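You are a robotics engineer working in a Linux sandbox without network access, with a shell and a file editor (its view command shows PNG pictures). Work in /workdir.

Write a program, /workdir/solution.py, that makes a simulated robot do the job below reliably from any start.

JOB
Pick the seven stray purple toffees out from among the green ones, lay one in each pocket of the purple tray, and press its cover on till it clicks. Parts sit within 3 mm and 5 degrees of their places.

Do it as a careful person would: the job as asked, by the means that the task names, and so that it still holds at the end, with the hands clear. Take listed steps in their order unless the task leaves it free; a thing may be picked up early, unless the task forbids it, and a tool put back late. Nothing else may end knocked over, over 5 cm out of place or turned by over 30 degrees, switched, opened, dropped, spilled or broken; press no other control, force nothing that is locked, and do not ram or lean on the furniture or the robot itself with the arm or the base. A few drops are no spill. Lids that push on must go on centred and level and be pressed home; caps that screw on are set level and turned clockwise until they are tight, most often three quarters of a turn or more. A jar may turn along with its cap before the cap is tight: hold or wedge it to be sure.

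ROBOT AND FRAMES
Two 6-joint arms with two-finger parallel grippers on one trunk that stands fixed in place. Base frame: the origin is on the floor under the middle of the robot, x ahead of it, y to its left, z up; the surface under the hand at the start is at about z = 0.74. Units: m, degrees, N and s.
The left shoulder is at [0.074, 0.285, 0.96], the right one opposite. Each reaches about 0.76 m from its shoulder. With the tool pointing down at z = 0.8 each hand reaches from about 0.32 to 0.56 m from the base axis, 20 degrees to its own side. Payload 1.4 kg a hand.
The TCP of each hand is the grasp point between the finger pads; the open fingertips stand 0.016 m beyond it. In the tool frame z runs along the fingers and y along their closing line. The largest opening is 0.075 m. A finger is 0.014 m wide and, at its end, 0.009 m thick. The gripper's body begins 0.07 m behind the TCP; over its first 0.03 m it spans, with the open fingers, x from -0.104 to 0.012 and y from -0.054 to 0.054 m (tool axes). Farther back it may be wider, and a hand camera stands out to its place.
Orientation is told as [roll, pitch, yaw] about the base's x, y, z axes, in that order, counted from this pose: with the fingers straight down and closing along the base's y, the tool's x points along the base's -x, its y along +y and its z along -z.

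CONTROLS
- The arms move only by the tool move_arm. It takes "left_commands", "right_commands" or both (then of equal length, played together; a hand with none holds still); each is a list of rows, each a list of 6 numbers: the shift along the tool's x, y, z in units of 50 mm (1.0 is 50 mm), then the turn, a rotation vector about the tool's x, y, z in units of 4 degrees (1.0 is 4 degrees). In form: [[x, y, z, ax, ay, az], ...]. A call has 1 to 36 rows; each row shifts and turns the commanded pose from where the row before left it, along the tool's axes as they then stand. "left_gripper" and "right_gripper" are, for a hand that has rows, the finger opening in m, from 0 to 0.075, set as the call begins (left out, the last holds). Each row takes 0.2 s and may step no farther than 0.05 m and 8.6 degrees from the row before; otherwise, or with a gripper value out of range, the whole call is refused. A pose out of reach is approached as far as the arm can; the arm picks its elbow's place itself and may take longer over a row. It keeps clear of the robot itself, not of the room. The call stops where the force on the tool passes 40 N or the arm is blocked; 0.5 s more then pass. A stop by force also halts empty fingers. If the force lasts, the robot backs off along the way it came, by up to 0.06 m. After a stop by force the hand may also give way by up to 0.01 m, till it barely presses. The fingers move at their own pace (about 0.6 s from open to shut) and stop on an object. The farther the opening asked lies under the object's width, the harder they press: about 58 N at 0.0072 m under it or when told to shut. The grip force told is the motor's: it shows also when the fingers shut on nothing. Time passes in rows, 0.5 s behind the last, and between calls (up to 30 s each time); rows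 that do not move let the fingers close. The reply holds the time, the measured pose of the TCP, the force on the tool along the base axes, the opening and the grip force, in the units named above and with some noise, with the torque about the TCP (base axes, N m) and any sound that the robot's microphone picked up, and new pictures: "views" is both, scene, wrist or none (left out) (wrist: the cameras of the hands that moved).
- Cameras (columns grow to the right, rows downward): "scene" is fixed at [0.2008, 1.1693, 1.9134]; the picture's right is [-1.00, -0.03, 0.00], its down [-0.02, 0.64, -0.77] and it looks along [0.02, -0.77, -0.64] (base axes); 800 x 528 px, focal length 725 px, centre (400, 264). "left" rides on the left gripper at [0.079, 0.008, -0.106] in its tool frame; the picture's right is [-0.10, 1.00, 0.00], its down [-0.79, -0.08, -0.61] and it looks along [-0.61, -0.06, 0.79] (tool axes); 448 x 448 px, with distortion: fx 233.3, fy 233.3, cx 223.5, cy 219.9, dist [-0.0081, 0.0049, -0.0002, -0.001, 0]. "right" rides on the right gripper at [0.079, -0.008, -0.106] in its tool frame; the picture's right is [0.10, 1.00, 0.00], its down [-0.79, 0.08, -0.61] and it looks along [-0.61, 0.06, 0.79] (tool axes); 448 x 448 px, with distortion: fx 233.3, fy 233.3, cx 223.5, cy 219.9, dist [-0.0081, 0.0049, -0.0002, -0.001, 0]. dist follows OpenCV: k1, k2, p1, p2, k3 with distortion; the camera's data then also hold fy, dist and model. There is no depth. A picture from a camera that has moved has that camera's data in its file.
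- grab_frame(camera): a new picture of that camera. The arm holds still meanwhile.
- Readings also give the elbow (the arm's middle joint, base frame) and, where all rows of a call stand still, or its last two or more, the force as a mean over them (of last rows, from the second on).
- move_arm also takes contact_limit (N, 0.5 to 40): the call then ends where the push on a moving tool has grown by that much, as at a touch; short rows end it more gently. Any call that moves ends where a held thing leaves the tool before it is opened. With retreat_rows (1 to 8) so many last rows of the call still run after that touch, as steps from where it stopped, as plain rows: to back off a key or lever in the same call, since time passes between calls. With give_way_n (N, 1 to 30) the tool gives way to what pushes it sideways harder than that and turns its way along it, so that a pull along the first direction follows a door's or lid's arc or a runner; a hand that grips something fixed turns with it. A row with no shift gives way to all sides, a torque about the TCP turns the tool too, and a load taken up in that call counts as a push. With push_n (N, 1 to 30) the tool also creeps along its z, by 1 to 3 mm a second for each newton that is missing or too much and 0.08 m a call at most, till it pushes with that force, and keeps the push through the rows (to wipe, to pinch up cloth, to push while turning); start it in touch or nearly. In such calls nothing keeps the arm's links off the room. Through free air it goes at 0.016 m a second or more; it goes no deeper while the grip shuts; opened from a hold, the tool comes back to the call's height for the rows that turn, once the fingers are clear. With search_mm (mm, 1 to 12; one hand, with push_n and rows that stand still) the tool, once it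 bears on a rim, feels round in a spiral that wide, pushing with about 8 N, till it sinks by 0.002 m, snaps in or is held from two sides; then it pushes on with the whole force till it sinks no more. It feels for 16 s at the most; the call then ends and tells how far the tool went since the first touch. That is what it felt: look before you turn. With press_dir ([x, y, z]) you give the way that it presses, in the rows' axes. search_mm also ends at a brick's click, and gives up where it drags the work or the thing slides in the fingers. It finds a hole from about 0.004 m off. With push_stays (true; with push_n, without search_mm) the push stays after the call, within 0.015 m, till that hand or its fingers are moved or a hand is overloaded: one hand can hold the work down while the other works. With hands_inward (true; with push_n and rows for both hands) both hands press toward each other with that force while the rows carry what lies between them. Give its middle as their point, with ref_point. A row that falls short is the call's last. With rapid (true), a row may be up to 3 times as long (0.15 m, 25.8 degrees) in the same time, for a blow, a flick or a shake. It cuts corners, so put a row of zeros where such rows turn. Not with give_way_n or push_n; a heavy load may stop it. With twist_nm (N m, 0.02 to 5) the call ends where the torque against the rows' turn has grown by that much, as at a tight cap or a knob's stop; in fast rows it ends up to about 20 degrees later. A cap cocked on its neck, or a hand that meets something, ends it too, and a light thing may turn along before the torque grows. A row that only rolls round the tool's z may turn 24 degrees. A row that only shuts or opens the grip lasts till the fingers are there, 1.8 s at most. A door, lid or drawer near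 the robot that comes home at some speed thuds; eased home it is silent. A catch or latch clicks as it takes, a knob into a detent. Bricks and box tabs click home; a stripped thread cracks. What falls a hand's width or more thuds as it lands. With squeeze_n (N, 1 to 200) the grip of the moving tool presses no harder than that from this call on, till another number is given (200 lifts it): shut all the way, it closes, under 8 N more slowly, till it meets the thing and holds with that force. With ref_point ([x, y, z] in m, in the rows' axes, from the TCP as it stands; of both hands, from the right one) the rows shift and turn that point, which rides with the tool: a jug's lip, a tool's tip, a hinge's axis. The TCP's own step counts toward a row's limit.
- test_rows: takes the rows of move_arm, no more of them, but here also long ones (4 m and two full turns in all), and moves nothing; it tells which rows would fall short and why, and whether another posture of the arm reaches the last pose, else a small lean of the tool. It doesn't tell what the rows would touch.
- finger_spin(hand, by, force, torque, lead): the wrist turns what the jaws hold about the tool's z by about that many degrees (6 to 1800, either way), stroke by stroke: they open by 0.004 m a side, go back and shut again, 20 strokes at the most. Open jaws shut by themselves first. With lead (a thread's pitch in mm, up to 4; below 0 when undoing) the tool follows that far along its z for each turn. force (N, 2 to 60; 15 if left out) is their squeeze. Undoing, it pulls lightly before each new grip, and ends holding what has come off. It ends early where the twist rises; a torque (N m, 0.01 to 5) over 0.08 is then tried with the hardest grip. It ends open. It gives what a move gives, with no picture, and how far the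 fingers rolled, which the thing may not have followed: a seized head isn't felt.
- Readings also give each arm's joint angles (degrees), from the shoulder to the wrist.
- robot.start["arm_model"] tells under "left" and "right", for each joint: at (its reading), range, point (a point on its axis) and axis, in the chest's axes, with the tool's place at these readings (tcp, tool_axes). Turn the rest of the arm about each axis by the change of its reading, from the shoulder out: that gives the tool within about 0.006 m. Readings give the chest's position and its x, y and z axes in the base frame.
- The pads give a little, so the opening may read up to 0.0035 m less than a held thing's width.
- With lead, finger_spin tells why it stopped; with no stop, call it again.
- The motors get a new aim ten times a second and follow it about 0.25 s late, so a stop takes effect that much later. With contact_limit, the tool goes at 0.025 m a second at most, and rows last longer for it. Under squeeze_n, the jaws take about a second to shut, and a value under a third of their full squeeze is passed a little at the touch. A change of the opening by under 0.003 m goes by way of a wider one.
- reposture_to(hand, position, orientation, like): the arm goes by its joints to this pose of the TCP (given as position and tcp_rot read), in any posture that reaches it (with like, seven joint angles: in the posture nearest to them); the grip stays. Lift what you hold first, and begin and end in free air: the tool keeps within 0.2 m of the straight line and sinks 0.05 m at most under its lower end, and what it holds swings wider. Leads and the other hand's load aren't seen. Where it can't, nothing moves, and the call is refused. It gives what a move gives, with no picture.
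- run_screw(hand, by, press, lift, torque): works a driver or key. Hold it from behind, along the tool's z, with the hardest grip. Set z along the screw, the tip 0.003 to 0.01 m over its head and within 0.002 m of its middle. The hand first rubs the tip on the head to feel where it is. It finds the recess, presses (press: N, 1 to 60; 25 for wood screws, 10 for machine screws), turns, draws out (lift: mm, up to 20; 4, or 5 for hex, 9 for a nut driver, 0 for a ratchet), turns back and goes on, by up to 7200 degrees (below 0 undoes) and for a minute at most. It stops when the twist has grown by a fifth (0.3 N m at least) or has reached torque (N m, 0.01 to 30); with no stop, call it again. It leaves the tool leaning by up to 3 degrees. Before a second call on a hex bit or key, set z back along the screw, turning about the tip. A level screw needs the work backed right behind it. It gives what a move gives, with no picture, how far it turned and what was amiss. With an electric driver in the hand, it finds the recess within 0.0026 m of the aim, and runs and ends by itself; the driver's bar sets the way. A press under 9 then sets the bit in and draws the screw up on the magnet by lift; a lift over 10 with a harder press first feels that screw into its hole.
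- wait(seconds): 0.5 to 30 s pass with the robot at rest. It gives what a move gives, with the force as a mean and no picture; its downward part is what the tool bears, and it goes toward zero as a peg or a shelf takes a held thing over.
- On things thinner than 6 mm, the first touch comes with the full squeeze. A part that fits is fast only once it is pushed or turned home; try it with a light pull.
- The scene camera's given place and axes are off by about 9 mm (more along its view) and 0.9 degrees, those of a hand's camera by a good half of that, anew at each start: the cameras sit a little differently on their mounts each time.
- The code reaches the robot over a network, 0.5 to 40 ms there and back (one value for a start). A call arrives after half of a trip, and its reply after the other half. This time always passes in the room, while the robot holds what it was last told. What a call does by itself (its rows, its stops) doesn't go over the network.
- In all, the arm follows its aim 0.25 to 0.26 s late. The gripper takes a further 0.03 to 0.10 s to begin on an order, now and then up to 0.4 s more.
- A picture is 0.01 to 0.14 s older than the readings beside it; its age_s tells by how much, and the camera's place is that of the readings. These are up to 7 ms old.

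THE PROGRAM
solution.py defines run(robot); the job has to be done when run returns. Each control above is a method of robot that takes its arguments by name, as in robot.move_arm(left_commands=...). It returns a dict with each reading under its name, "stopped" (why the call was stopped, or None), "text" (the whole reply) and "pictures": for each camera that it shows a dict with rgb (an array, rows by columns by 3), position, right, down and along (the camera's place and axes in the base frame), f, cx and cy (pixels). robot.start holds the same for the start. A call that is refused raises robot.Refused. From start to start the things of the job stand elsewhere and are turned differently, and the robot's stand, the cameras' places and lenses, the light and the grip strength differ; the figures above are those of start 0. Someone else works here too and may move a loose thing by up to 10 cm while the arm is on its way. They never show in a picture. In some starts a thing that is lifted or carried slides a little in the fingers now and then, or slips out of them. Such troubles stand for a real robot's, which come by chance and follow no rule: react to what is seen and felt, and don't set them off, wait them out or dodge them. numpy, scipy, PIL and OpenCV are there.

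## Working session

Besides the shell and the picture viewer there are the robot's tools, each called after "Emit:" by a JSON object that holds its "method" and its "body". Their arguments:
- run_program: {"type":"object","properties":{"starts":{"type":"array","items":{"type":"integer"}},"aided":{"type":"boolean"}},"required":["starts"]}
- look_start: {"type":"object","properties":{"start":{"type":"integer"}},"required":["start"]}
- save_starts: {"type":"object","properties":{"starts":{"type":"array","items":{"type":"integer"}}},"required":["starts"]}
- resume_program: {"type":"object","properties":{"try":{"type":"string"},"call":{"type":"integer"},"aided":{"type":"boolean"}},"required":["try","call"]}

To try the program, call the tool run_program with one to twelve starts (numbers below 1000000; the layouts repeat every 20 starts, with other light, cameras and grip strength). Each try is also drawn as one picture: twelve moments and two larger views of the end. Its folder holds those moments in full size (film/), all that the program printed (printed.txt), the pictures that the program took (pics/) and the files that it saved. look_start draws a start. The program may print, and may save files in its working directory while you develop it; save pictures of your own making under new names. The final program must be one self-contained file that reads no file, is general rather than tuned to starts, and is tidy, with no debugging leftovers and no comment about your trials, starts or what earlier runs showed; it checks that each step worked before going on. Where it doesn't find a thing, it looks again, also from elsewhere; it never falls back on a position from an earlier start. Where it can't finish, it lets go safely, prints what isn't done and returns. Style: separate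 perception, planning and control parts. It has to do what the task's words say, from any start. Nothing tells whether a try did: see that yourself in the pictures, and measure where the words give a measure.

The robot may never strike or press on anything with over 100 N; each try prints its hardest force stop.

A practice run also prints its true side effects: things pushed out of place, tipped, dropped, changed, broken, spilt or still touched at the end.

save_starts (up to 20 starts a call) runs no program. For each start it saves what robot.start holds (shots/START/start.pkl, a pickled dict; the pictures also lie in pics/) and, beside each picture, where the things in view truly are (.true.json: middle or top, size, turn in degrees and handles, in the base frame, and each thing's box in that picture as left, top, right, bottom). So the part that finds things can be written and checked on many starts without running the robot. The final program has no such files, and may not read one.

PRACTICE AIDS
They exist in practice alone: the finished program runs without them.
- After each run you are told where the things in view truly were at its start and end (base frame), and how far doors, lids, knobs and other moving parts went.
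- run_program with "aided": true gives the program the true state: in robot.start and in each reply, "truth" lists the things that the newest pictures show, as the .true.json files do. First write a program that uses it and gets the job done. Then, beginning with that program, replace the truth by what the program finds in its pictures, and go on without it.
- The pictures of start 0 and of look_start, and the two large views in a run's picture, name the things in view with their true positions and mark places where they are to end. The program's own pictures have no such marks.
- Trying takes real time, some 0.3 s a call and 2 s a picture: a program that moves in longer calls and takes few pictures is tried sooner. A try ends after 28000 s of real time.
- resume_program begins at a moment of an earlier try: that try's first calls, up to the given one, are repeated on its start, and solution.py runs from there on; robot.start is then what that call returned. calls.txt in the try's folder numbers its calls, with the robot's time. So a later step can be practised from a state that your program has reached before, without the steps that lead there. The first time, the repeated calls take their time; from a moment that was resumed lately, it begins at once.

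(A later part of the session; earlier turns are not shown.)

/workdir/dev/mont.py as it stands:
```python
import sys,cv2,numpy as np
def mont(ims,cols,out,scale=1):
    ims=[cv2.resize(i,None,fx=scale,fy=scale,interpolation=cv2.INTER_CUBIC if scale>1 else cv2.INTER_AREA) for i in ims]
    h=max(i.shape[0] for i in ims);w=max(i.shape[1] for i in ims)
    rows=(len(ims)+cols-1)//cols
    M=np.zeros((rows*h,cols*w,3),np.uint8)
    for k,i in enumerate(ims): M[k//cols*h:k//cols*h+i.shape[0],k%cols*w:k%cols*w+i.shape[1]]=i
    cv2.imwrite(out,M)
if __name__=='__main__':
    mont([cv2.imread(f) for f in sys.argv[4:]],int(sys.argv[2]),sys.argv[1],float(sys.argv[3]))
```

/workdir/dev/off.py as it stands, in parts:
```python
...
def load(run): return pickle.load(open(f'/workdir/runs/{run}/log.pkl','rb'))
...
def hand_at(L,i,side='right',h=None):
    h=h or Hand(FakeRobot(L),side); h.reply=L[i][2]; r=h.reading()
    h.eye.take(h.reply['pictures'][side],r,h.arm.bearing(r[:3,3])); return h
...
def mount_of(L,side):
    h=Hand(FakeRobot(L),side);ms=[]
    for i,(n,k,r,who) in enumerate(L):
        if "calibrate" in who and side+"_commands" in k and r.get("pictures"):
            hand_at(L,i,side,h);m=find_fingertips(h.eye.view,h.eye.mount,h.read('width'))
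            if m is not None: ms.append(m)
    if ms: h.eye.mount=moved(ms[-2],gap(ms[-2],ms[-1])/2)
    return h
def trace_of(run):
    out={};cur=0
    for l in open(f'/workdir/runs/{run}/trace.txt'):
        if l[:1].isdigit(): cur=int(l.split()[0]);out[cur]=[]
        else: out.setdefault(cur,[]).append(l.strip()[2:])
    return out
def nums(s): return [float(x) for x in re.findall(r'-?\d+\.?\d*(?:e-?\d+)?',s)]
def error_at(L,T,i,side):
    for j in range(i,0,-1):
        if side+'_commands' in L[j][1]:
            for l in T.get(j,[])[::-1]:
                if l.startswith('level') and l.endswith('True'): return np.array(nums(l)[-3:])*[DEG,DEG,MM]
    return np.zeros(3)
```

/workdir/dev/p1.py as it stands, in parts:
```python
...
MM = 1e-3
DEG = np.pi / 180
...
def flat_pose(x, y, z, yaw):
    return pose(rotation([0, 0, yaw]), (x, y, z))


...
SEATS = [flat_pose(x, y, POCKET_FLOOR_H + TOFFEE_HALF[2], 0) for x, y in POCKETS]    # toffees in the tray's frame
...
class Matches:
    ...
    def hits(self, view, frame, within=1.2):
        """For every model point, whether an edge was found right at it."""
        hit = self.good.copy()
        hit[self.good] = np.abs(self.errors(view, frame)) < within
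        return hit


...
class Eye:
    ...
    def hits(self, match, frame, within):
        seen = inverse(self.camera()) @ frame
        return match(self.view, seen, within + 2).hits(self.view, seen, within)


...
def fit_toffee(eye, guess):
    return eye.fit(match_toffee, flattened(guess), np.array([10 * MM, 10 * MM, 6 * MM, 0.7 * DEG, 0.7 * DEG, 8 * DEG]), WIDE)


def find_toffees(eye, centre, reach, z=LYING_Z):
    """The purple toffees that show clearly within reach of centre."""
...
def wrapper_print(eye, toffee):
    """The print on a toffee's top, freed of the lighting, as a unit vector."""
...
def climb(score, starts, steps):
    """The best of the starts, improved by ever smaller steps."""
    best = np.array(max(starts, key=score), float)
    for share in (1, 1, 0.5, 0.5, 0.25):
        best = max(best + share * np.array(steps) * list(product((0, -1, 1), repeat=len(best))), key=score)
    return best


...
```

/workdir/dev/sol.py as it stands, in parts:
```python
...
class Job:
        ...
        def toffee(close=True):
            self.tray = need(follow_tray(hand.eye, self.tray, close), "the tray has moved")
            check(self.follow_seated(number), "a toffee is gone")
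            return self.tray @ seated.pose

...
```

```bash
cd /workdir; sed -n 330,620p dev/p3.py; cat dev/harness.py; cat dev/ed.py; cat dev/off.py
```

```text
    def aim_at_tray(self, place, height, close=True):
        """The right hand's pose that has its load this high above a place on the tray, by the newest picture."""
        self.check_hold(self.right)
        self.tray = need(follow_tray(self.right.eye, self.tray, close), "the tray has moved")
        return shifted(self.tray @ place @ self.right.load.tool, z=height)

    def misfit(self, place, points):
        """How far these points of the right hand's load are from where they belong on the tray."""
        return transform(inverse(self.tray @ place) @ self.right.pose() @ inverse(self.right.load.tool), points) - points

    def deliver(self, step):
        """Do a step that takes the load to the tray; while the load is still held, look for the tray and try again."""
        for _ in range(2):
            try:
                return step()
            except Setback as setback:
                check(self.right.holds(), str(setback))
                print("Trying again:", setback)
                self.right.rise(max(0.835 - self.right.pose()[2, 3], 0), look=False)
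                self.locate_tray()
        return step()

    def put_in_pocket(self):
        """Hold the toffee level over a pocket with the fingertips just clear of the deck, and let go."""
        hand, load = self.right, self.right.load
        pocket = need(best_place(hand, load.tool, self.pockets(), RELEASE_OPENING), "no empty pocket is within reach")
        place = inverse(self.tray) @ pocket
        number = min(self.empty, key=lambda number: apart(SEATS[number], place))

        def aim(extra=0.0, close=True):
            tool = self.aim_at_tray(place, 0, close)
            lowest = finger_points(tool, 2 * TOFFEE_HALF[0])[:, 2].min()
            return shifted(tool, z=max(TABLE_Z + DECK_H + 2 * MM - lowest, 2 * MM) + extra)

        def lined_up(tolerance):
            def test(off):
                misfit = self.misfit(place, np.array([(0, 0, 0), (0, TOFFEE_HALF[1], 0)]))
                turned = np.abs(misfit[1] - misfit[0]).max() / TOFFEE_HALF[1]
                return np.abs(misfit[0, :2]).max() < tolerance and turned < 1.5 * DEG and abs(off[2, 3]) < 2 * tolerance
            return test

        stage = shifted(pocket @ load.tool, z=60 * MM)
        hand.swing(shifted(stage, x=max(25 * MM - hand.past_plate(stage), 0)))
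        hand.go(aim(18 * MM, close=False), step=0.015)
        hand.steer(lambda: aim(8 * MM), lined_up(2 * MM), tries=3)
        check(hand.steer(aim, lined_up(1 * MM), tries=5) or hand.steer(aim, lined_up(1.6 * MM), tries=5),
              "the hand won't settle over the pocket")
        dbg('misfit', self.misfit(place, np.zeros(3)) / MM, 'way', yaw_of(place) / DEG, 'lean', np.arcsin(-load.tool[2, 0]) / DEG, 'tips', (finger_points(hand.pose(), 0.031)[:, 2].min() - 0.754) / MM)
        hand.grip(hand.read("width") + 6 * MM)
        hand.load = None
        self.empty.remove(number)
        self.seated[number] = Seated(place, load.first_print)
        self.tray = need(follow_tray(hand.eye, self.tray, close=True), "the tray has moved")
        dbg('RELEASED', number)
        landed = self.follow_seated(number)
        hand.rise(LIFT, look=False)
        check(landed, "a toffee doesn't show in its pocket")

    def fill_pocket(self, toffee, most):
        """Take the toffee to an empty pocket with the right hand; False if there is no way that costs at most so much."""
        hand = self.right
        move = can_grip(hand, self.bins[hand] @ toffee) and self.plan(hand, toffee, self.pockets(), most)
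        if move:
            self.pick(hand, move)
            self.deliver(self.put_in_pocket)
        return bool(move)

    def bring_nearer(self, hand, toffee, most):
        """Lay the toffee on a clear place where the right hand can grip it well; False if the hand can't."""
        def has_room(tool):
            return seen.room(finger_points(tool, RELEASE_OPENING)) > -1 * MM and seen.clears_stand(body_points(tool, RELEASE_OPENING))

        if not can_grip(hand, self.bin_for(hand) @ toffee):
            return False
        seen = self.look_into_bin(hand)
        places = clear_places(seen, self.right, self.bins[self.right], self.pockets())
        dbg('places', [(round(c), (p[:2, 3] / MM).round().astype(int).tolist(), round(yaw_of(p) / DEG)) for c, p in places])
        move = places and self.plan(hand, toffee, [(cost, seen.bin @ place) for cost, place in places], 2 * most, has_room=has_room)
        if not move:
            return False
        place = inverse(seen.bin) @ move.place
        self.pick(hand, move)
        hand.swing(shifted(move.place @ move.grip.tool, z=LIFT + 4 * MM))
        self.check_hold(hand)
        check(self.follow_bin(hand, 30 * MM), "the bin has moved")
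        self.set_down(hand, self.bins[hand] @ place @ hand.load.tool)
        self.loose.append(place)
        return True

    def slide_free(self, hand, toffee):
        """Draw the toffee to where it can be gripped, with the fingertips on its back; False if the hand can't."""
        if not presses_on(hand, self.bin_for(hand) @ toffee):
            return False
        seen = self.examine(hand, toffee)
        draw = plan_slide(hand, seen, (self.right, self.left))
        dbg('slide', hand.side, draw and draw.shift / MM)
        if draw is None:
            return False
        hand.swing(shifted(draw.tool, z=LIFT), opening=SLIDING_OPENING)
        found = follow_toffee(hand.eye, seen.toffee)
        check(found is not None or hand.past_plate(hand.pose()) < 0, "a toffee is gone")
        found = seen.toffee if found is None else flattened(found)
        press = found @ inverse(seen.toffee) @ draw.tool
        hand.go(shifted(press, z=12 * MM), look=False)
        hand.nudge(gap(hand.pose(), shifted(press, z=-4.5 * MM)), step=0.005, look=False)
        hand.draw(draw.shift)
        hand.rise(LIFT, look=False)
        self.loose.append(inverse(seen.bin) @ shifted(found, *draw.shift))
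        return True

    def turns_had(self, toffee):
        return sum(apart(toffee, other) < 35 * MM for other in self.tried)

    def move_on(self, toffee):
        """Take the toffee one step towards a pocket. One that is hard to grip waits until the easy ones have made room."""
        def grips(most):
            return [partial(self.fill_pocket, toffee, most), partial(self.bring_nearer, self.left, toffee, most),
                    partial(self.bring_nearer, self.right, toffee, most)]

        turn = self.turns_had(toffee)
        self.tried.append(toffee)
        slides = [partial(self.slide_free, hand, toffee) for hand in (self.right, self.left)]
        if turn > 0:
            steps = slides + grips(60) if turn % 3 == 0 else grips(24) + slides + grips(60)
            check(any(step() for step in steps), "there is no way to grip a toffee")
        elif not self.fill_pocket(toffee, 16):
            self.loose.append(toffee)

    def fill_tray(self):
        """Bring loose toffees to the tray until a look shows one in every pocket."""
        for _ in range(4):
            on_tray = self.inspect_tray()
            if len(self.seated) == len(SEATS):
                return
            if not on_tray:
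                self.draw_tray_out()
            self.survey(on_tray)
            self.draw_bin_out()
            for _ in range(20):
                if self.loose and self.empty:
                    self.loose.sort(key=lambda toffee: (self.turns_had(toffee), self.right.arm.distance(
                        (self.bins[self.right] @ toffee)[:3, 3])))
                    dbg('NEXT', (self.bins[self.right] @ self.loose[0])[:3, 3] / MM, yaw_of(self.bins[self.right] @ self.loose[0]) / DEG, self.turns_had(self.loose[0]))
                    self.move_on(self.loose.pop(0))
        raise Setback("the tray doesn't get full")

    def off_centre(self, number):
        """A seated toffee's shift across and along its pocket, and its turn."""
        off = inverse(SEATS[number]) @ self.seated[number].pose
        return np.r_[off[:2, 3], wrap(yaw_of(off), np.pi)]

    def askew(self, shift, turn):
        return [number for number in self.seated
                if np.linalg.norm(self.off_centre(number)[:2]) > shift or abs(self.off_centre(number)[2]) > turn]

    def centre_toffee(self, number):
        """Pinch a seated toffee lightly and shift it to the middle of its pocket."""
        hand, seated = self.right, self.seated[number]
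        pinch = need(plan_pinch(hand, self.tray @ seated.pose), "a pocket is out of reach")
        seat = max(both_ways(SEATS[number]), key=lambda way: way[:3, 0] @ seated.pose[:3, 0])

        def toffee(close=True):
            self.tray = need(follow_tray(hand.eye, self.tray, close), "the tray has moved")
            check(self.follow_seated(number), "a toffee is gone")
            return self.tray @ seated.pose

        def centred():
            hold = inverse(toffee()) @ hand.pose()
            hold[2, 3] = pinch[2, 3]
            return self.tray @ seat @ hold

        dbg('CENTRE', number)
        hand.swing(shifted(self.tray @ seated.pose @ pinch, z=45 * MM), opening=RELEASE_OPENING)
        hand.go(shifted(toffee(close=False) @ pinch, z=12 * MM), step=0.015)
        hand.steer(lambda: shifted(toffee() @ pinch, z=7 * MM), within(3 * MM, 1.5 * MM, 3 * MM, 2 * DEG), tries=3)
        hand.steer(lambda: toffee() @ pinch, within(3 * MM, 1.5 * MM, 0.8 * MM, 2 * DEG), tries=5)
        hand.grip(25 * MM, rest=6, squeeze_n=3)
        hand.steer(centred, within(0.7 * MM, 0.9 * MM, 3 * MM, 2 * DEG), tries=6)
        hand.grip(RELEASE_OPENING - 2 * MM, rest=4)
        toffee()
        hand.rise(LIFT, look=False)

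    def centre_toffees(self):
        for shift in (0.9 * MM, 2.2 * MM, 2.4 * MM):
            self.fill_tray() if shift > 0.9 * MM else None
            askew = self.askew(shift, 3.5 * DEG)
            for number in askew:
                self.centre_toffee(number)
            if not askew:
                return
        self.fill_tray()

    # The cover

    def locate_cover(self):
        for x, y in self.COVER_LOOKOUTS:
            if self.look_at(self.right, (x, y, TABLE_Z + HANDLE_H), 0.24, rise=0.33):
                cover = find_cover(self.right.eye, (x, y), 0.2)
                if cover is not None:
                    return cover
        raise Setback("the cover is not to be seen")

    def take_cover(self, cover):
        """Grip the handle and lift."""
        hand = self.right
        grip = need(plan_cover_grip(hand, cover, self.tray), "the cover is out of reach")

        def above(height):
            def aim():
                nonlocal cover
                cover = need(follow_cover(hand.eye, cover), "the cover has moved")
                return shifted(cover @ grip.tool, z=height)
            return aim

        hand.swing(shifted(cover @ grip.tool, z=40 * MM), opening=grip.opening)
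        check(hand.steer(above(28 * MM), within(3 * MM, 2.5 * MM, 5 * MM, 2.5 * DEG)), "the hand won't settle")
        hand.nudge(gap(hand.pose(), cover @ grip.tool), step=0.01)
        hand.steer(above(0), within(2 * MM, 2 * MM, 2 * MM, 1.5 * DEG), tries=4)
        hand.grip(0, rest=6, squeeze_n=45)
        check(hand.holds(), "the grip missed the handle")
        cover = need(follow_cover(hand.eye, cover), "the grip missed the handle")
        hand.load = Load(inverse(cover) @ hand.pose(), hand.pose())
        hand.rise(45 * MM)
        self.check_hold(hand)

    def press_cover_on(self):
        hand = self.right
        home = need(best_place(hand, hand.load.tool, [(0, shifted(self.tray, z=COVER_HOME_H))], 30 * MM), "the tray is out of reach")
        place, rim = inverse(self.tray) @ home, underside(COVER_HALF * (1, 1, 0))

        def lined_up(_):
            off = self.misfit(place, rim)
            return np.abs(off[:, :2]).max() < 1.2 * MM and np.abs(off[:, 2] - 14 * MM).max() < 3.5 * MM

        hand.swing(shifted(home @ hand.load.tool, z=55 * MM))
        hand.go(self.aim_at_tray(place, 26 * MM, close=False))
        hand.nudge(gap(hand.pose(), self.aim_at_tray(place, 14 * MM)), step=0.008)
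        hand.steer(lambda: self.aim_at_tray(place, 14 * MM), lined_up)
        hand.sounds.clear()
        hand.nudge(gap(hand.pose(), shifted(self.tray @ place @ hand.load.tool, z=2 * MM)), step=0.004)
        for _ in range(8):
            self.aim_at_tray(place, 0)
            dbg('off', self.misfit(place, rim).ravel() / MM)
            clicked = any("snap" in sound or "click" in sound for sound in hand.sounds)
            hand.nudge((0, 0, -4 * MM, 0, 0, 0))
            if clicked:
                break
        hand.rise(-1 * MM, look=False)
        check(clicked, "the cover didn't click")
        self.release(hand)

    def close_tray(self):
        self.take_cover(self.locate_cover())
        self.deliver(self.press_cover_on)
        self.look_at(self.right, self.tray[:3, 3], 0.27, leans=(-10, 0, 10))

    def persist(self, step, tries):
        """Do the step, and after a setback begin it anew; True once it has worked."""
        for _ in range(tries):
            try:
                step()
                return True
            except Setback as setback:
                self.recover(setback)
        return False

    def run(self):
        if not self.persist(self.fill_tray, 8):
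            print("Not done:", len(SEATS) - len(self.seated), "pockets lack a toffee, and the cover is off.")
            return
        self.persist(self.centre_toffees, 3)
        if not self.persist(self.close_tray, 5):
            print("Not done: the cover is not pressed on.")
        else:
            print("Done.")


def run(robot):
    Job(robot).run()


import pickle as _pk, traceback as _tb
class _Spy:
    def __init__(s,r): s._r=r; s.start=r.start; s.Refused=r.Refused; s.log=[('start',{},r.start,'')]
    def __getattr__(s,n):
        f=getattr(s._r,n)
        def g(*a,**k):
            r=f(*a,**k); who='>'.join(x.name for x in _tb.extract_stack()[:-1] if x.filename==g.__code__.co_filename and x.name not in("run","play","send","straight","follow","fill_tray","close_tray","<lambda>","deliver"))
            s.log.append((n,k,r,who)); h='left' if 'left_commands' in k else 'right'
            if n!='test_rows' and h+'_position' in r and (k.get('views')=='wrist' or r['stopped'] or r.get('heard') or ('views' not in k and (not _looks() or any('reach' in a for a in r)))):
                _tr.append(f"{len(s.log)-1} {r['time']} {who} {h[0]} {r[h+'_position']} {r[h+'_tcp_rot']} F{r[h+'_force']} w{r[h+'_width']} g{r[h+'_grasp_force']} {r['stopped'] or ''} {[(a,v) for a,v in r.items() if 'reach' in a or 'sound' in a or 'hear' in a] or ''}")
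            return r
        return g
def _looks():
    import sys
    f=sys._getframe()
    while f is not None:
        if f.f_code.co_name=='play': return f.f_locals['look']
        f=f.f_back
_tr=[]
def dbg(*a): _tr.append('   # '+' '.join(str(np.round(x,2)) if isinstance(x,(np.ndarray,float)) else str(x) for x in a))
_run=run
def run(robot):
    spy=_Spy(robot); np.set_printoptions(suppress=True,linewidth=200)
    try: _run(spy)
    finally:
        _pk.dump(spy.log,open('log.pkl','wb')); open('trace.txt','w').write('\n'.join(_tr)+'\n')
_maps=[]
def dbg_map(s,blue,taken):
    import os
    if os.path.exists('calls.txt') or 'runs' in os.getcwd():
        _maps.append(0); im=np.dstack([np.clip(np.nan_to_num(blue)*200,0,255)]*3).astype('uint8'); im[...,2]=np.maximum(im[...,2],taken*140); cv2.imwrite(f'map{len(_maps):02d}.png',im)
class Ed:
    def __init__(s,f): s.f='/workdir/dev/'+f; s.s=open(s.f).read()
    def rep(s,a,b,all=False):
        assert a in s.s,a
        s.s=s.s.replace(a,b) if all else s.s.replace(a,b,1)
    def between(s,a,b,new):
        i=s.s.index(a);j=s.s.index(b,i) if b else len(s.s)
        s.s=s.s[:i]+new+s.s[j:]
    def before(s,a,new): s.rep(a,new+a)
    def save(s): open(s.f,'w').write(s.s)
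import sys,pickle; sys.path.insert(0,'/workdir/dev')
from sol import *
from mont import mont
np.set_printoptions(suppress=True,linewidth=200,precision=2)
def load(run): return pickle.load(open(f'/workdir/runs/{run}/log.pkl','rb'))
class FakeRobot:
    def __init__(s,L): s.start=L[0][2]
def hand_at(L,i,side='right',h=None):
    h=h or Hand(FakeRobot(L),side); h.reply=L[i][2]; r=h.reading()
    h.eye.take(h.reply['pictures'][side],r,h.arm.bearing(r[:3,3])); return h
import sol,re
def mount_of(L,side):
    h=Hand(FakeRobot(L),side);ms=[]
    for i,(n,k,r,who) in enumerate(L):
        if "calibrate" in who and side+"_commands" in k and r.get("pictures"):
            hand_at(L,i,side,h);m=find_fingertips(h.eye.view,h.eye.mount,h.read('width'))
            if m is not None: ms.append(m)
    if ms: h.eye.mount=moved(ms[-2],gap(ms[-2],ms[-1])/2)
    return h
def trace_of(run):
    out={};cur=0
    for l in open(f'/workdir/runs/{run}/trace.txt'):
        if l[:1].isdigit(): cur=int(l.split()[0]);out[cur]=[]
        else: out.setdefault(cur,[]).append(l.strip()[2:])
    return out
def nums(s): return [float(x) for x in re.findall(r'-?\d+\.?\d*(?:e-?\d+)?',s)]
def error_at(L,T,i,side):
    for j in range(i,0,-1):
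        if side+'_commands' in L[j][1]:
            for l in T.get(j,[])[::-1]:
                if l.startswith('level') and l.endswith('True'): return np.array(nums(l)[-3:])*[DEG,DEG,MM]
    return np.zeros(3)
```

```bash
cd /workdir; cp dev/p1.py dev/p1_v4.py; cp dev/p2.py dev/p2_v4.py; cp dev/p3.py dev/p3_v4.py; cat dev/an29.py; cat dev/sim20.py
```

```text
import sys; sys.path.insert(0,'/workdir/dev')
from off import *
sol.dbg=lambda *a:None
rim,out=rectangle_points(POCKET_HALF,5*MM,5*MM)
N=np.vstack([TRAY_BORDER_OUT,np.tile(out,(7,1))]); isx=np.abs(N[:,0])>.5
g=np.array(list(product(range(-90,91,5),range(-75,76,5),(14,))))*MM
DECK=g[np.min([beyond(s,POCKET_HALF,g) for s in SEATS],0)>2.5*MM]
print(len(DECK))
def bad(eye,t):
    p=transform(t,DECK); gr,pu=eye.look_up(eye.view.green,p),eye.look_up(eye.view.purple,p)
    return int(((gr>.6)&(pu<.08)).sum()),int((pu>.2).sum())
rng=np.random.default_rng(0)
for run in sys.argv[1:]:
    L=load(run);T=trace_of(run);h=mount_of(L,'right');R=[];F=[]
    for i in sorted(T):
        ls=[l for l in T[i] if l.startswith('level match_tray')]
        if not ls or not any(k in L[i][3] for k in('put_in','centre_toffee>','press_cover','draw_tray_out>steer')) or 'locate' in L[i][3]: continue
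        n=nums(ls[-1]); hand_at(L,i,'right',h); h.eye.error=np.array(n[-3:])*[DEG,DEG,MM]; t=flat_pose(n[1]*MM,n[2]*MM,.74,n[4]*DEG)
        hits=h.eye.hits(match_tray,t,1.2); R.append((i,hits[isx].sum(),hits[~isx].sum(),*bad(h.eye,t),'cover' in L[i][3]))
        if len(R)%4==0:
            d=rng.uniform(-60,60,2)*MM; got=[]; h.eye.levelled_at=shifted(h.eye.reading,.1)
            f=h.eye.level([(match_tray,shifted(t,*d))],lambda x:got.append(x) or True,1)
            if got[0].sum()>=30 and apart(f,t)>3*MM: F.append((int(got[0][isx].sum()),int(got[0][~isx].sum()),*bad(h.eye,f)))
    R=np.array(R); r=R[:,3]/(R[:,3]+R[:,4]+1)
    print(run,len(R),'x',np.sort(R[:,1])[:4],'y',np.sort(R[:,2])[:4],'bad',[(R[k,0],R[k,3],R[k,4],R[k,5]) for k in np.argsort(-r)[:4]]); print('   false',F)
import sys,time; sys.path.insert(0,'/workdir/dev')
from off import *
from kin import truth
sol.dbg=lambda *a:None
def P(t): return flat_pose(*t['centre'],np.radians(t['yaw']))
def bin_of(s):
    b=[t for t in truth(s) if 'bin' in t['name']]
    return flat_pose(*b[0]['centre'][:2],TABLE_Z,np.radians(b[0]['yaw'])) if b else None
def things(s,n): return [P(t) for t in truth(s) if t['name']==n]
ref=[s for s in range(20) if bin_of(s) is not None]
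def cluster(name):
    C=[]
    for s in ref:
        for t in things(s,name):
            t=inverse(bin_of(s))@t
            for c in C:
                if apart(c[0],t)<22*MM: c.append(t);break
            else: C.append([t])
    return [flat_pose(*np.mean([t[:3,3] for t in c],0),np.angle(np.mean([np.exp(2j*yaw_of(t)) for t in c]))/2) for c in C]
PU,GR=cluster('purple toffee'),cluster('green toffee')
GH=np.array([t['size'] for t in truth(0) if t['name']=='green toffee'][0])[:2]/2
def fitbin(s):
    b=bin_of(s)
    if b is not None: return b
    pts=np.array([t[:3,3] for t in things(s,'purple toffee')]); best=None
    for yaw in np.arange(-115,-65,.5)*DEG:
        b=flat_pose(0,0,TABLE_Z,yaw); q=transform(b,[p[:3,3] for p in PU]); b=shifted(b,*(pts.mean(0)-q.mean(0))[:2]); q=transform(b,[p[:3,3] for p in PU])
        e=np.linalg.norm(pts[:,None,:2]-q[None,:,:2],axis=2).min(1).sum()
        if best is None or e<best[0]: best=(e,b)
    return best[1]
class FakeEye:
    def __init__(s,boxes): s.boxes=boxes; s.view=type('v',(),{'soft':np.zeros((2,2,3))})
    def camera(s): return pose(pos=(0.3,0,1.))
    def from_above(s,im,centre,reach,z,cell):
        span=np.arange(-round(reach/cell),round(reach/cell)+1)*cell; places=np.dstack(np.meshgrid(centre[0]+span,centre[1]+span)); b=np.ones(places.shape[:2])
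        for f,h in s.boxes: b[beyond(f,h,with_z(places))<1*MM]=0
        b[places[...,0]<.16]=0
        return b,places
def desc(m): return f"{m.cost:.0f}(l{np.arcsin(-m.grip.tool[2,0])/DEG:.0f} t{rotvec(m.grip.tool[:3,:3].T@m.grip.entry[:3,:3])[0]/DEG:.0f} w{m.grip.opening/MM:.0f})"
def simulate(s):
    st=pickle.load(open(f'/workdir/shots/{s}/start.pkl','rb')); rob=type('R',(),{'start':st})
    R,Lh=Hand(rob,'right'),Hand(rob,'left'); B=fitbin(s)
    flat=lambda t:flat_pose(*t[:2,3],TABLE_Z,yaw_of(t))
    tray,cover=flat(things(s,'tasting tray')[0]),flat(things(s,'tray cover')[0])
    lying=lambda t:flat_pose(*t[:2,3],LYING_Z-TABLE_Z,yaw_of(t))
    pur=[lying(inverse(B)@t) for t in things(s,'purple toffee')]; gr=[inverse(B)@t for t in things(s,'green toffee')]
    gr+=[g for g in GR if all(apart(g,o)>25*MM for o in gr)]
    out=[]; empty=set(range(7))
    def pockets():
        poses=sorted((tray@SEATS[n] for n in empty),key=lambda p:p[0,3]); return [(80*(p[0,3]-poses[0][0,3]),p) for p in poses]
    pk=[p for _,p in pockets()]
    if pk[0][0,3]<=PLATE_X+57*MM:
        d=plan_tray_draw(R,tray,pk,cover,min(PLATE_X+70*MM-pk[0][0,3],LONGEST_DRAW))
        if d: tray=shifted(tray,*d.shift*(1-HOOK_SLACK/np.linalg.norm(d.shift)))
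        out.append(f"tray+{0 if not d else (np.linalg.norm(d.shift)-HOOK_SLACK)/MM:.0f}->{pockets()[0][1][0,3]/MM:.0f}")
    hid=[(B@t)[0,3] for t in pur if (B@t)[0,3]<PLATE_X+65*MM and not any(can_grip(h,shifted(B@t,x=-4*MM)) for h in (R,Lh))]
    if hid:
        for h in (R,Lh):
            d=plan_bin_draw(h,B,cover,min(PLATE_X+70*MM-min(hid),LONGEST_DRAW))
            if d: B=shifted(B,*d.shift*(1-HOOK_SLACK/np.linalg.norm(d.shift))); break
        out.append(f"bin {min(hid)/MM:.0f} {h.side[0]}+{0 if not d else (np.linalg.norm(d.shift)-HOOK_SLACK)/MM:.0f}")
    loose=[[t,0,'?ABCDEFG'[1+int(np.argmin([apart(t,p) for p in ORDER]))]] for t in pur]
    def sur(c,r,t=None): return Surroundings(FakeEye([(B@g,GH) for g in gr]+[(B@o[0],TOFFEE_HALF[:2]) for o in loose]),B,tray,c,r,t)
    for it in range(25):
        if not loose: break
        loose.sort(key=lambda o:(o[1],R.arm.distance((B@o[0])[:3,3]))); o=loose[0]; t=B@o[0]; turn=o[1]; o[1]+=1
        seen=sur(t[:3,3],.11,t); grips=ranked_grips(t,seen)
        def direct(most):
            m=can_grip(R,t) and plan_move(R,t,grips,pockets())
            if m and m.cost<=most:
                empty.remove(min(empty,key=lambda n:apart(tray@SEATS[n],m.place))); loose.pop(0); out.append(o[2]+desc(m)); return True
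        def relay(h,most):
            if not can_grip(h,t): return
            w=sur(transform(B,(.02,0,.012)),.17); pl=clear_places(w,R,B,pockets())
            m=pl and plan_move(h,t,grips,[(c,B@p) for c,p in pl],lambda tool:w.room(finger_points(tool,RELEASE_OPENING))>-MM and w.clears_stand(body_points(tool,RELEASE_OPENING)))
            if m and m.cost<=2*most: o[0],o[1]=inverse(B)@m.place,0; out.append(o[2]+'>'+h.side[0].upper()+desc(m)); return True
        def slide(h):
            d=presses_on(h,t) and plan_slide(h,seen,(R,Lh))
            if d: o[0]=inverse(B)@shifted(t,*d.shift); out.append(f"{o[2]}~{h.side[0]}{d.shift/MM}"); return True
        g=lambda m:[partial(direct,m),partial(relay,Lh,m),partial(relay,R,m)]; sl=[partial(slide,R),partial(slide,Lh)]
        if turn==0: direct(16)
        elif not any(f() for f in (sl+g(60) if turn%3==0 else g(24)+sl+g(60))): out.append(o[2]+'!NONE')
    cg=plan_cover_grip(R,cover,tray)
    print(s,' '.join(out),'| cover',cg and (round(np.arcsin(-cg.tool[2,0])/DEG),cg.opening),'LEFT' if loose else '',flush=True)
ORDER=[min(PU,key=lambda p:np.linalg.norm(p[:2,3]-q)) for q in ((-.07,.07),(.04,.09),(-.12,0),(-.02,0),(.11,0),(-.08,-.08),(.07,-.08))]
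if __name__=='__main__':
    if len(sys.argv)<2:
        print([(p[:2,3]/MM).round().tolist() for p in ORDER],len(PU),len(GR),GH)
    for s in (map(int,sys.argv[1:]) if len(sys.argv)>1 else range(20)):
        t=time.time(); simulate(s)
```

```bash
cd /workdir; cat > dev/an30.py <<'EOF'
import sys; sys.path.insert(0,'/workdir/dev')
from off import *
sol.dbg=lambda *a:None
def follow(eye,toffee,P):
    lying=lambda x,y,t: toffee@flat_pose(x*MM,y*MM,0,t*DEG)
    like=lambda o:(P@wrapper_print(eye,lying(*o))).max()
    b=climb(like,product(np.arange(-6,7,1.5),np.arange(-6,7,1.5),(0,)),(1,1,3)); return b,like(b)
def flip(p): return p.reshape(2,35,23,3)[:,::-1,::-1].ravel()
def mean(ps):
    m=ps[0].copy()
    for p in ps[1:]: m+=max(p,flip(p),key=lambda q:q@m)
    m/=np.linalg.norm(m); return np.array([m,flip(m)])
for run in sys.argv[1:]:
    L=load(run);T=trace_of(run);h=mount_of(L,'right');ex=[];gr=[];st=[];res={}
    for i in sorted(T):
        if i==0 or 'right_commands' not in L[i][1] or not L[i][2].get('pictures'): continue
        who=L[i][3]
        if 'examine' in who:
            ls=[l for l in T[i] if l.startswith('toffees')]
            if ls and len(nums(ls[-1]))>=4:
                hand_at(L,i,'right',h);h.eye.error=error_at(L,T,i,'right');n=nums(ls[-1])
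                f=find_toffees(h.eye,np.array(n[:3])*MM,10*MM,n[2]*MM)
                if f and h.eye.hits(match_toffee,f[0],1.2).mean()>.8: ex.append(wrapper_print(h.eye,f[0]))
        elif 'pick' in who:
            ls=[l for l in T[i] if l.startswith('toffee ')]
            if ls and ('swing' in who or any(l.startswith('grip') for l in T[i])):
                hand_at(L,i,'right',h);h.eye.error=error_at(L,T,i,'right');n=nums(ls[0])
                f=fit_toffee(h.eye,flat_pose(*np.array(n[:3])*MM,n[3]*DEG))
                if f.hits.mean()>.8: (st if 'swing' in who else gr).append(wrapper_print(h.eye,f.pose))
        ls=[l for l in T[i] if l.startswith('level match_tray') and l.endswith('True')]
        offs=[nums(l) for l in T[i] if l.startswith('OFFSET')]
        if ls and offs and ('inspect' in who or any(l.startswith('RELEASED') for l in T[i])):
            n=nums(ls[-1]); hand_at(L,i,'right',h); h.eye.error=np.array(n[-3:])*[DEG,DEG,MM]; t=flat_pose(n[1]*MM,n[2]*MM,.74,n[4]*DEG)
            for o in offs:
                k=int(o[0]); al=ex+st+gr
                out=[follow(h.eye,t@SEATS[k],P) for P in (np.array(al+[flip(p) for p in al]),mean(al),mean(ex+st))]
                res.setdefault(k,[]).append(f"{i:4d} {'I' if 'inspect' in who else 'R'} was {np.array(o[1:])} "+' '.join(f"| {b} {l:.2f}" for b,l in out))
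    print(run,len(ex),len(st),len(gr))
    for k in sorted(res): print(k); print('\n'.join(res[k][:6]))
EOF
python3 dev/an30.py 020_start0 020_start7 2>&1 | head -120
```

```text
020_start0 9 7 6
0
 211 R was [-2.    0.75  0.  ] | [-2.    0.75  0.  ] 0.91 | [-2.    1.25  0.75] 0.87 | [-2.    1.25  0.75] 0.85
 318 I was [-2.    0.5   0.75] | [-2.  1.  0.] 0.93 | [-2.    0.75  0.75] 0.95 | [-2.    0.75  0.75] 0.95
 438 I was [-0.51 -0.5   1.5 ] | [-0.5  -0.5   0.75] 0.93 | [-0.25 -0.25  0.75] 0.94 | [-0.25 -0.5   0.75] 0.94
 480 I was [-0.51 -0.5   2.25] | [-0.25  0.   -0.75] 0.93 | [-0.25 -0.25  0.75] 0.95 | [-0.25 -0.25  0.75] 0.95
 501 I was [-0.51 -0.5   3.  ] | [-0.5  0.   0. ] 0.93 | [-0.25 -0.25  1.5 ] 0.95 | [-0.25 -0.25  0.75] 0.95
1
 102 R was [-0.75 -0.75  0.75] | [-0.75 -0.75  0.75] 0.94 | [-0.5 -0.5  0. ] 0.94 | [-0.5  -0.25 -0.75] 0.90
 318 I was [-1.   -0.5   0.75] | [-0.25 -0.5   0.  ] 0.93 | [-0.5 -0.5  0. ] 0.95 | [-0.5  -0.25  0.  ] 0.95
 438 I was [-0.24 -0.5  -0.75] | [ 0.5  -0.5  -0.75] 0.93 | [ 0.   -0.25 -1.5 ] 0.95 | [ 0.25 -0.25 -1.5 ] 0.95
 480 I was [-0.49 -0.5  -1.5 ] | [ 0.25 -0.5  -0.75] 0.94 | [-0.25 -0.25 -1.5 ] 0.95 | [ 0.   -0.25 -1.5 ] 0.95
 501 I was [-0.74 -0.49 -0.75] | [ 0.   -0.5  -0.75] 0.94 | [-0.25 -0.25 -1.5 ] 0.95 | [-0.25 -0.25 -1.5 ] 0.95
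2
 244 R was [0.   0.25 5.25] | [0.25 0.5  6.  ] 0.94 | [0.25 0.5  5.25] 0.92 | [0.5  0.75 4.5 ] 0.89
 318 I was [ 0.05 -0.25  3.  ] | [ 0.5  -0.25  3.75] 0.92 | [0.25 0.   2.25] 0.91 | [0.5 0.  3. ] 0.91
 438 I was [-0.4  -1.27  4.5 ] | [ 0.   -1.    3.75] 0.92 | [-0.25 -0.75  3.75] 0.91 | [ 0.   -0.75  3.  ] 0.91
 480 I was [ 0.07 -0.87  3.  ] | [ 0.25 -0.75  4.5 ] 0.93 | [ 0.25 -0.75  3.  ] 0.92 | [ 0.25 -0.5   3.  ] 0.93
 501 I was [-0.18 -0.88  2.25] | [ 0.25 -0.75  3.75] 0.93 | [ 0.   -0.75  2.25] 0.92 | [ 0.25 -0.5   3.  ] 0.92
3
 141 R was [-0.75  1.75  0.75] | [-0.5   1.75  0.75] 0.95 | [-0.75  1.75 -0.75] 0.91 | [-0.75  2.   -1.5 ] 0.87
 318 I was [-1.25  1.74 -1.5 ] | [-0.5   1.75  0.75] 0.92 | [-0.75  1.75 -0.75] 0.93 | [-0.75  2.   -0.75] 0.93
 438 I was [-0.98  0.01 -1.5 ] | [-0.5   0.25  0.75] 0.91 | [-0.75  0.5  -1.5 ] 0.94 | [-0.75  0.5  -1.5 ] 0.94
 480 I was [-0.97  0.26 -1.5 ] | [-0.5   0.25  0.  ] 0.92 | [-0.75  0.5  -1.5 ] 0.93 | [-0.75  0.5  -1.5 ] 0.93
 501 I was [-0.98  0.01 -1.5 ] | [-0.5   0.   -0.75] 0.91 | [-0.75  0.25 -1.5 ] 0.92 | [-0.75  0.5  -1.5 ] 0.92
4
 171 R was [-0.25  2.5  -0.75] | [-0.25  2.25  0.  ] 0.94 | [-0.25  2.5  -0.75] 0.91 | [-0.25  2.5  -1.5 ] 0.87
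 318 I was [-0.51  2.    0.  ] | [-0.25  2.    0.  ] 0.96 | [-0.25  2.    0.  ] 0.95 | [-0.25  2.25 -0.75] 0.96
 438 I was [-0.28 -0.25  0.75] | [0. 0. 0.] 0.96 | [ 0.    0.   -0.75] 0.96 | [ 0.    0.   -0.75] 0.96
 480 I was [-0.29  0.    0.75] | [0. 0. 0.] 0.96 | [0. 0. 0.] 0.96 | [ 0.    0.   -0.75] 0.96
 501 I was [-0.28 -0.25  0.  ] | [-0.25  0.    0.  ] 0.96 | [ 0.    0.   -0.75] 0.96 | [ 0.    0.   -0.75] 0.96
5
 281 R was [ 0.5  -0.25  0.75] | [ 0.5  -0.25  0.75] 0.92 | [ 0.5  -0.25  0.75] 0.90 | [ 0.5  -0.25  0.  ] 0.88
 318 I was [ 0.5 -0.5  1.5] | [ 0.25 -0.5   0.75] 0.93 | [ 0.75 -0.25  0.75] 0.95 | [ 0.5  -0.25  0.  ] 0.95
 438 I was [-1.47 -1.55  3.  ] | [-1.25 -1.5   1.5 ] 0.94 | [-1.25 -1.25  1.5 ] 0.96 | [-1.5  -1.25  1.5 ] 0.96
 480 I was [-1.47 -1.55  3.  ] | [-1.25 -1.5   1.5 ] 0.94 | [-1.25 -1.25  2.25] 0.96 | [-1.5 -1.5  1.5] 0.96
 501 I was [-1.73 -1.32  2.25] | [-1.5  -1.5   2.25] 0.94 | [-1.5  -1.25  2.25] 0.95 | [-1.5  -1.25  1.5 ] 0.96
6
 314 R was [-0.5   2.25  0.  ] | [-0.25  2.25  0.  ] 0.85 | [-0.5   2.    2.25] 0.79 | [-0.5   2.    2.25] 0.79
 318 I was [-0.25  1.25 -3.75] | [-0.5  1.   0. ] 0.93 | [-0.5   1.25  0.  ] 0.96 | [-0.5   1.25  0.  ] 0.95
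 438 I was [-1.01 -0.97 -7.5 ] | [-1.   -0.75  0.  ] 0.93 | [-1.   -0.5   0.75] 0.95 | [-1.25 -0.5   0.  ] 0.95
 480 I was [-0.72 -0.73 -5.25] | [-0.75 -0.5   1.5 ] 0.93 | [-0.75 -0.25  2.25] 0.96 | [-1.   -0.25  1.5 ] 0.96
 501 I was [-1.69 -0.39 -6.  ] | [-1.5  0.   0. ] 0.94 | [-1.75  0.    0.75] 0.96 | [-1.75  0.    0.75] 0.96
020_start7 8 8 6
0
 141 R was [ 2.   -2.5  -0.75] | [ 2.   -2.5  -0.75] 0.87 | [ 1.75 -2.5  -0.75] 0.85 | [ 1.5  -2.75 -0.75] 0.82
 358 I was [ 0.26 -1.73  0.75] | [ 0.   -1.75  0.  ] 0.92 | [ 0.25 -1.75  0.75] 0.94 | [ 0.   -1.75  1.5 ] 0.93
1
 176 R was [ 0.5  -2.25  0.  ] | [ 0.5  -2.    0.75] 0.87 | [ 0.5  -2.25  0.  ] 0.86 | [ 0.25 -2.25  0.  ] 0.83
 355 I was [1.  0.5 0. ] | [0.5 0.5 0. ] 0.92 | [0.75 0.5  0.75] 0.93 | [0.75 0.5  0.  ] 0.93
2
 210 R was [-0.   -2.   -0.75] | [ 0.   -2.   -0.75] 0.86 | [ 0.  -2.   1.5] 0.81 | [ 0.   -2.25  1.5 ] 0.80
 355 I was [-0.25 -2.    1.5 ] | [-0.25 -1.75  0.75] 0.91 | [-0.25 -1.75  1.5 ] 0.92 | [-0.25 -1.75  1.5 ] 0.92
3
 248 R was [-2.   -2.   -0.75] | [-2.   -2.   -0.75] 0.87 | [-2.5  -1.75  0.  ] 0.86 | [-2.5  -1.75  0.  ] 0.82
 355 I was [-1.49 -1.51  0.75] | [-1.75 -1.5  -0.75] 0.91 | [-1.75 -1.5   0.  ] 0.93 | [-1.75 -1.5   0.  ] 0.93
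4
 283 R was [-0.5   2.25 -1.5 ] | [-0.25  2.5  -2.25] 0.79 | [-0.25  2.25 -3.75] 0.77 | [-0.25  2.25 -3.75] 0.76
 355 I was [-1.76  2.03  0.75] | [-1.5  2.  -1.5] 0.91 | [-1.5  2.   0. ] 0.91 | [-1.75  2.    0.75] 0.91
5
 315 R was [-0.5   0.5   2.25] | [-0.5   0.5   2.25] 0.89 | [-0.5  0.5  1.5] 0.89 | [-0.25  0.5   0.75] 0.87
 355 I was [-0.75  0.49  3.  ] | [-0.25  0.5   2.25] 0.91 | [-0.5   0.5   2.25] 0.92 | [-0.5   0.5   2.25] 0.92
6
 351 R was [-2.    1.75 -0.75] | [-1.75  1.25  0.  ] 0.88 | [-1.75  1.5  -0.75] 0.89 | [-2.   1.5 -1.5] 0.88
 355 I was [-1.49  2.24  0.  ] | [-1.25  2.    0.  ] 0.92 | [-1.25  2.    0.  ] 0.91 | [-1.25  2.    0.  ] 0.91
```

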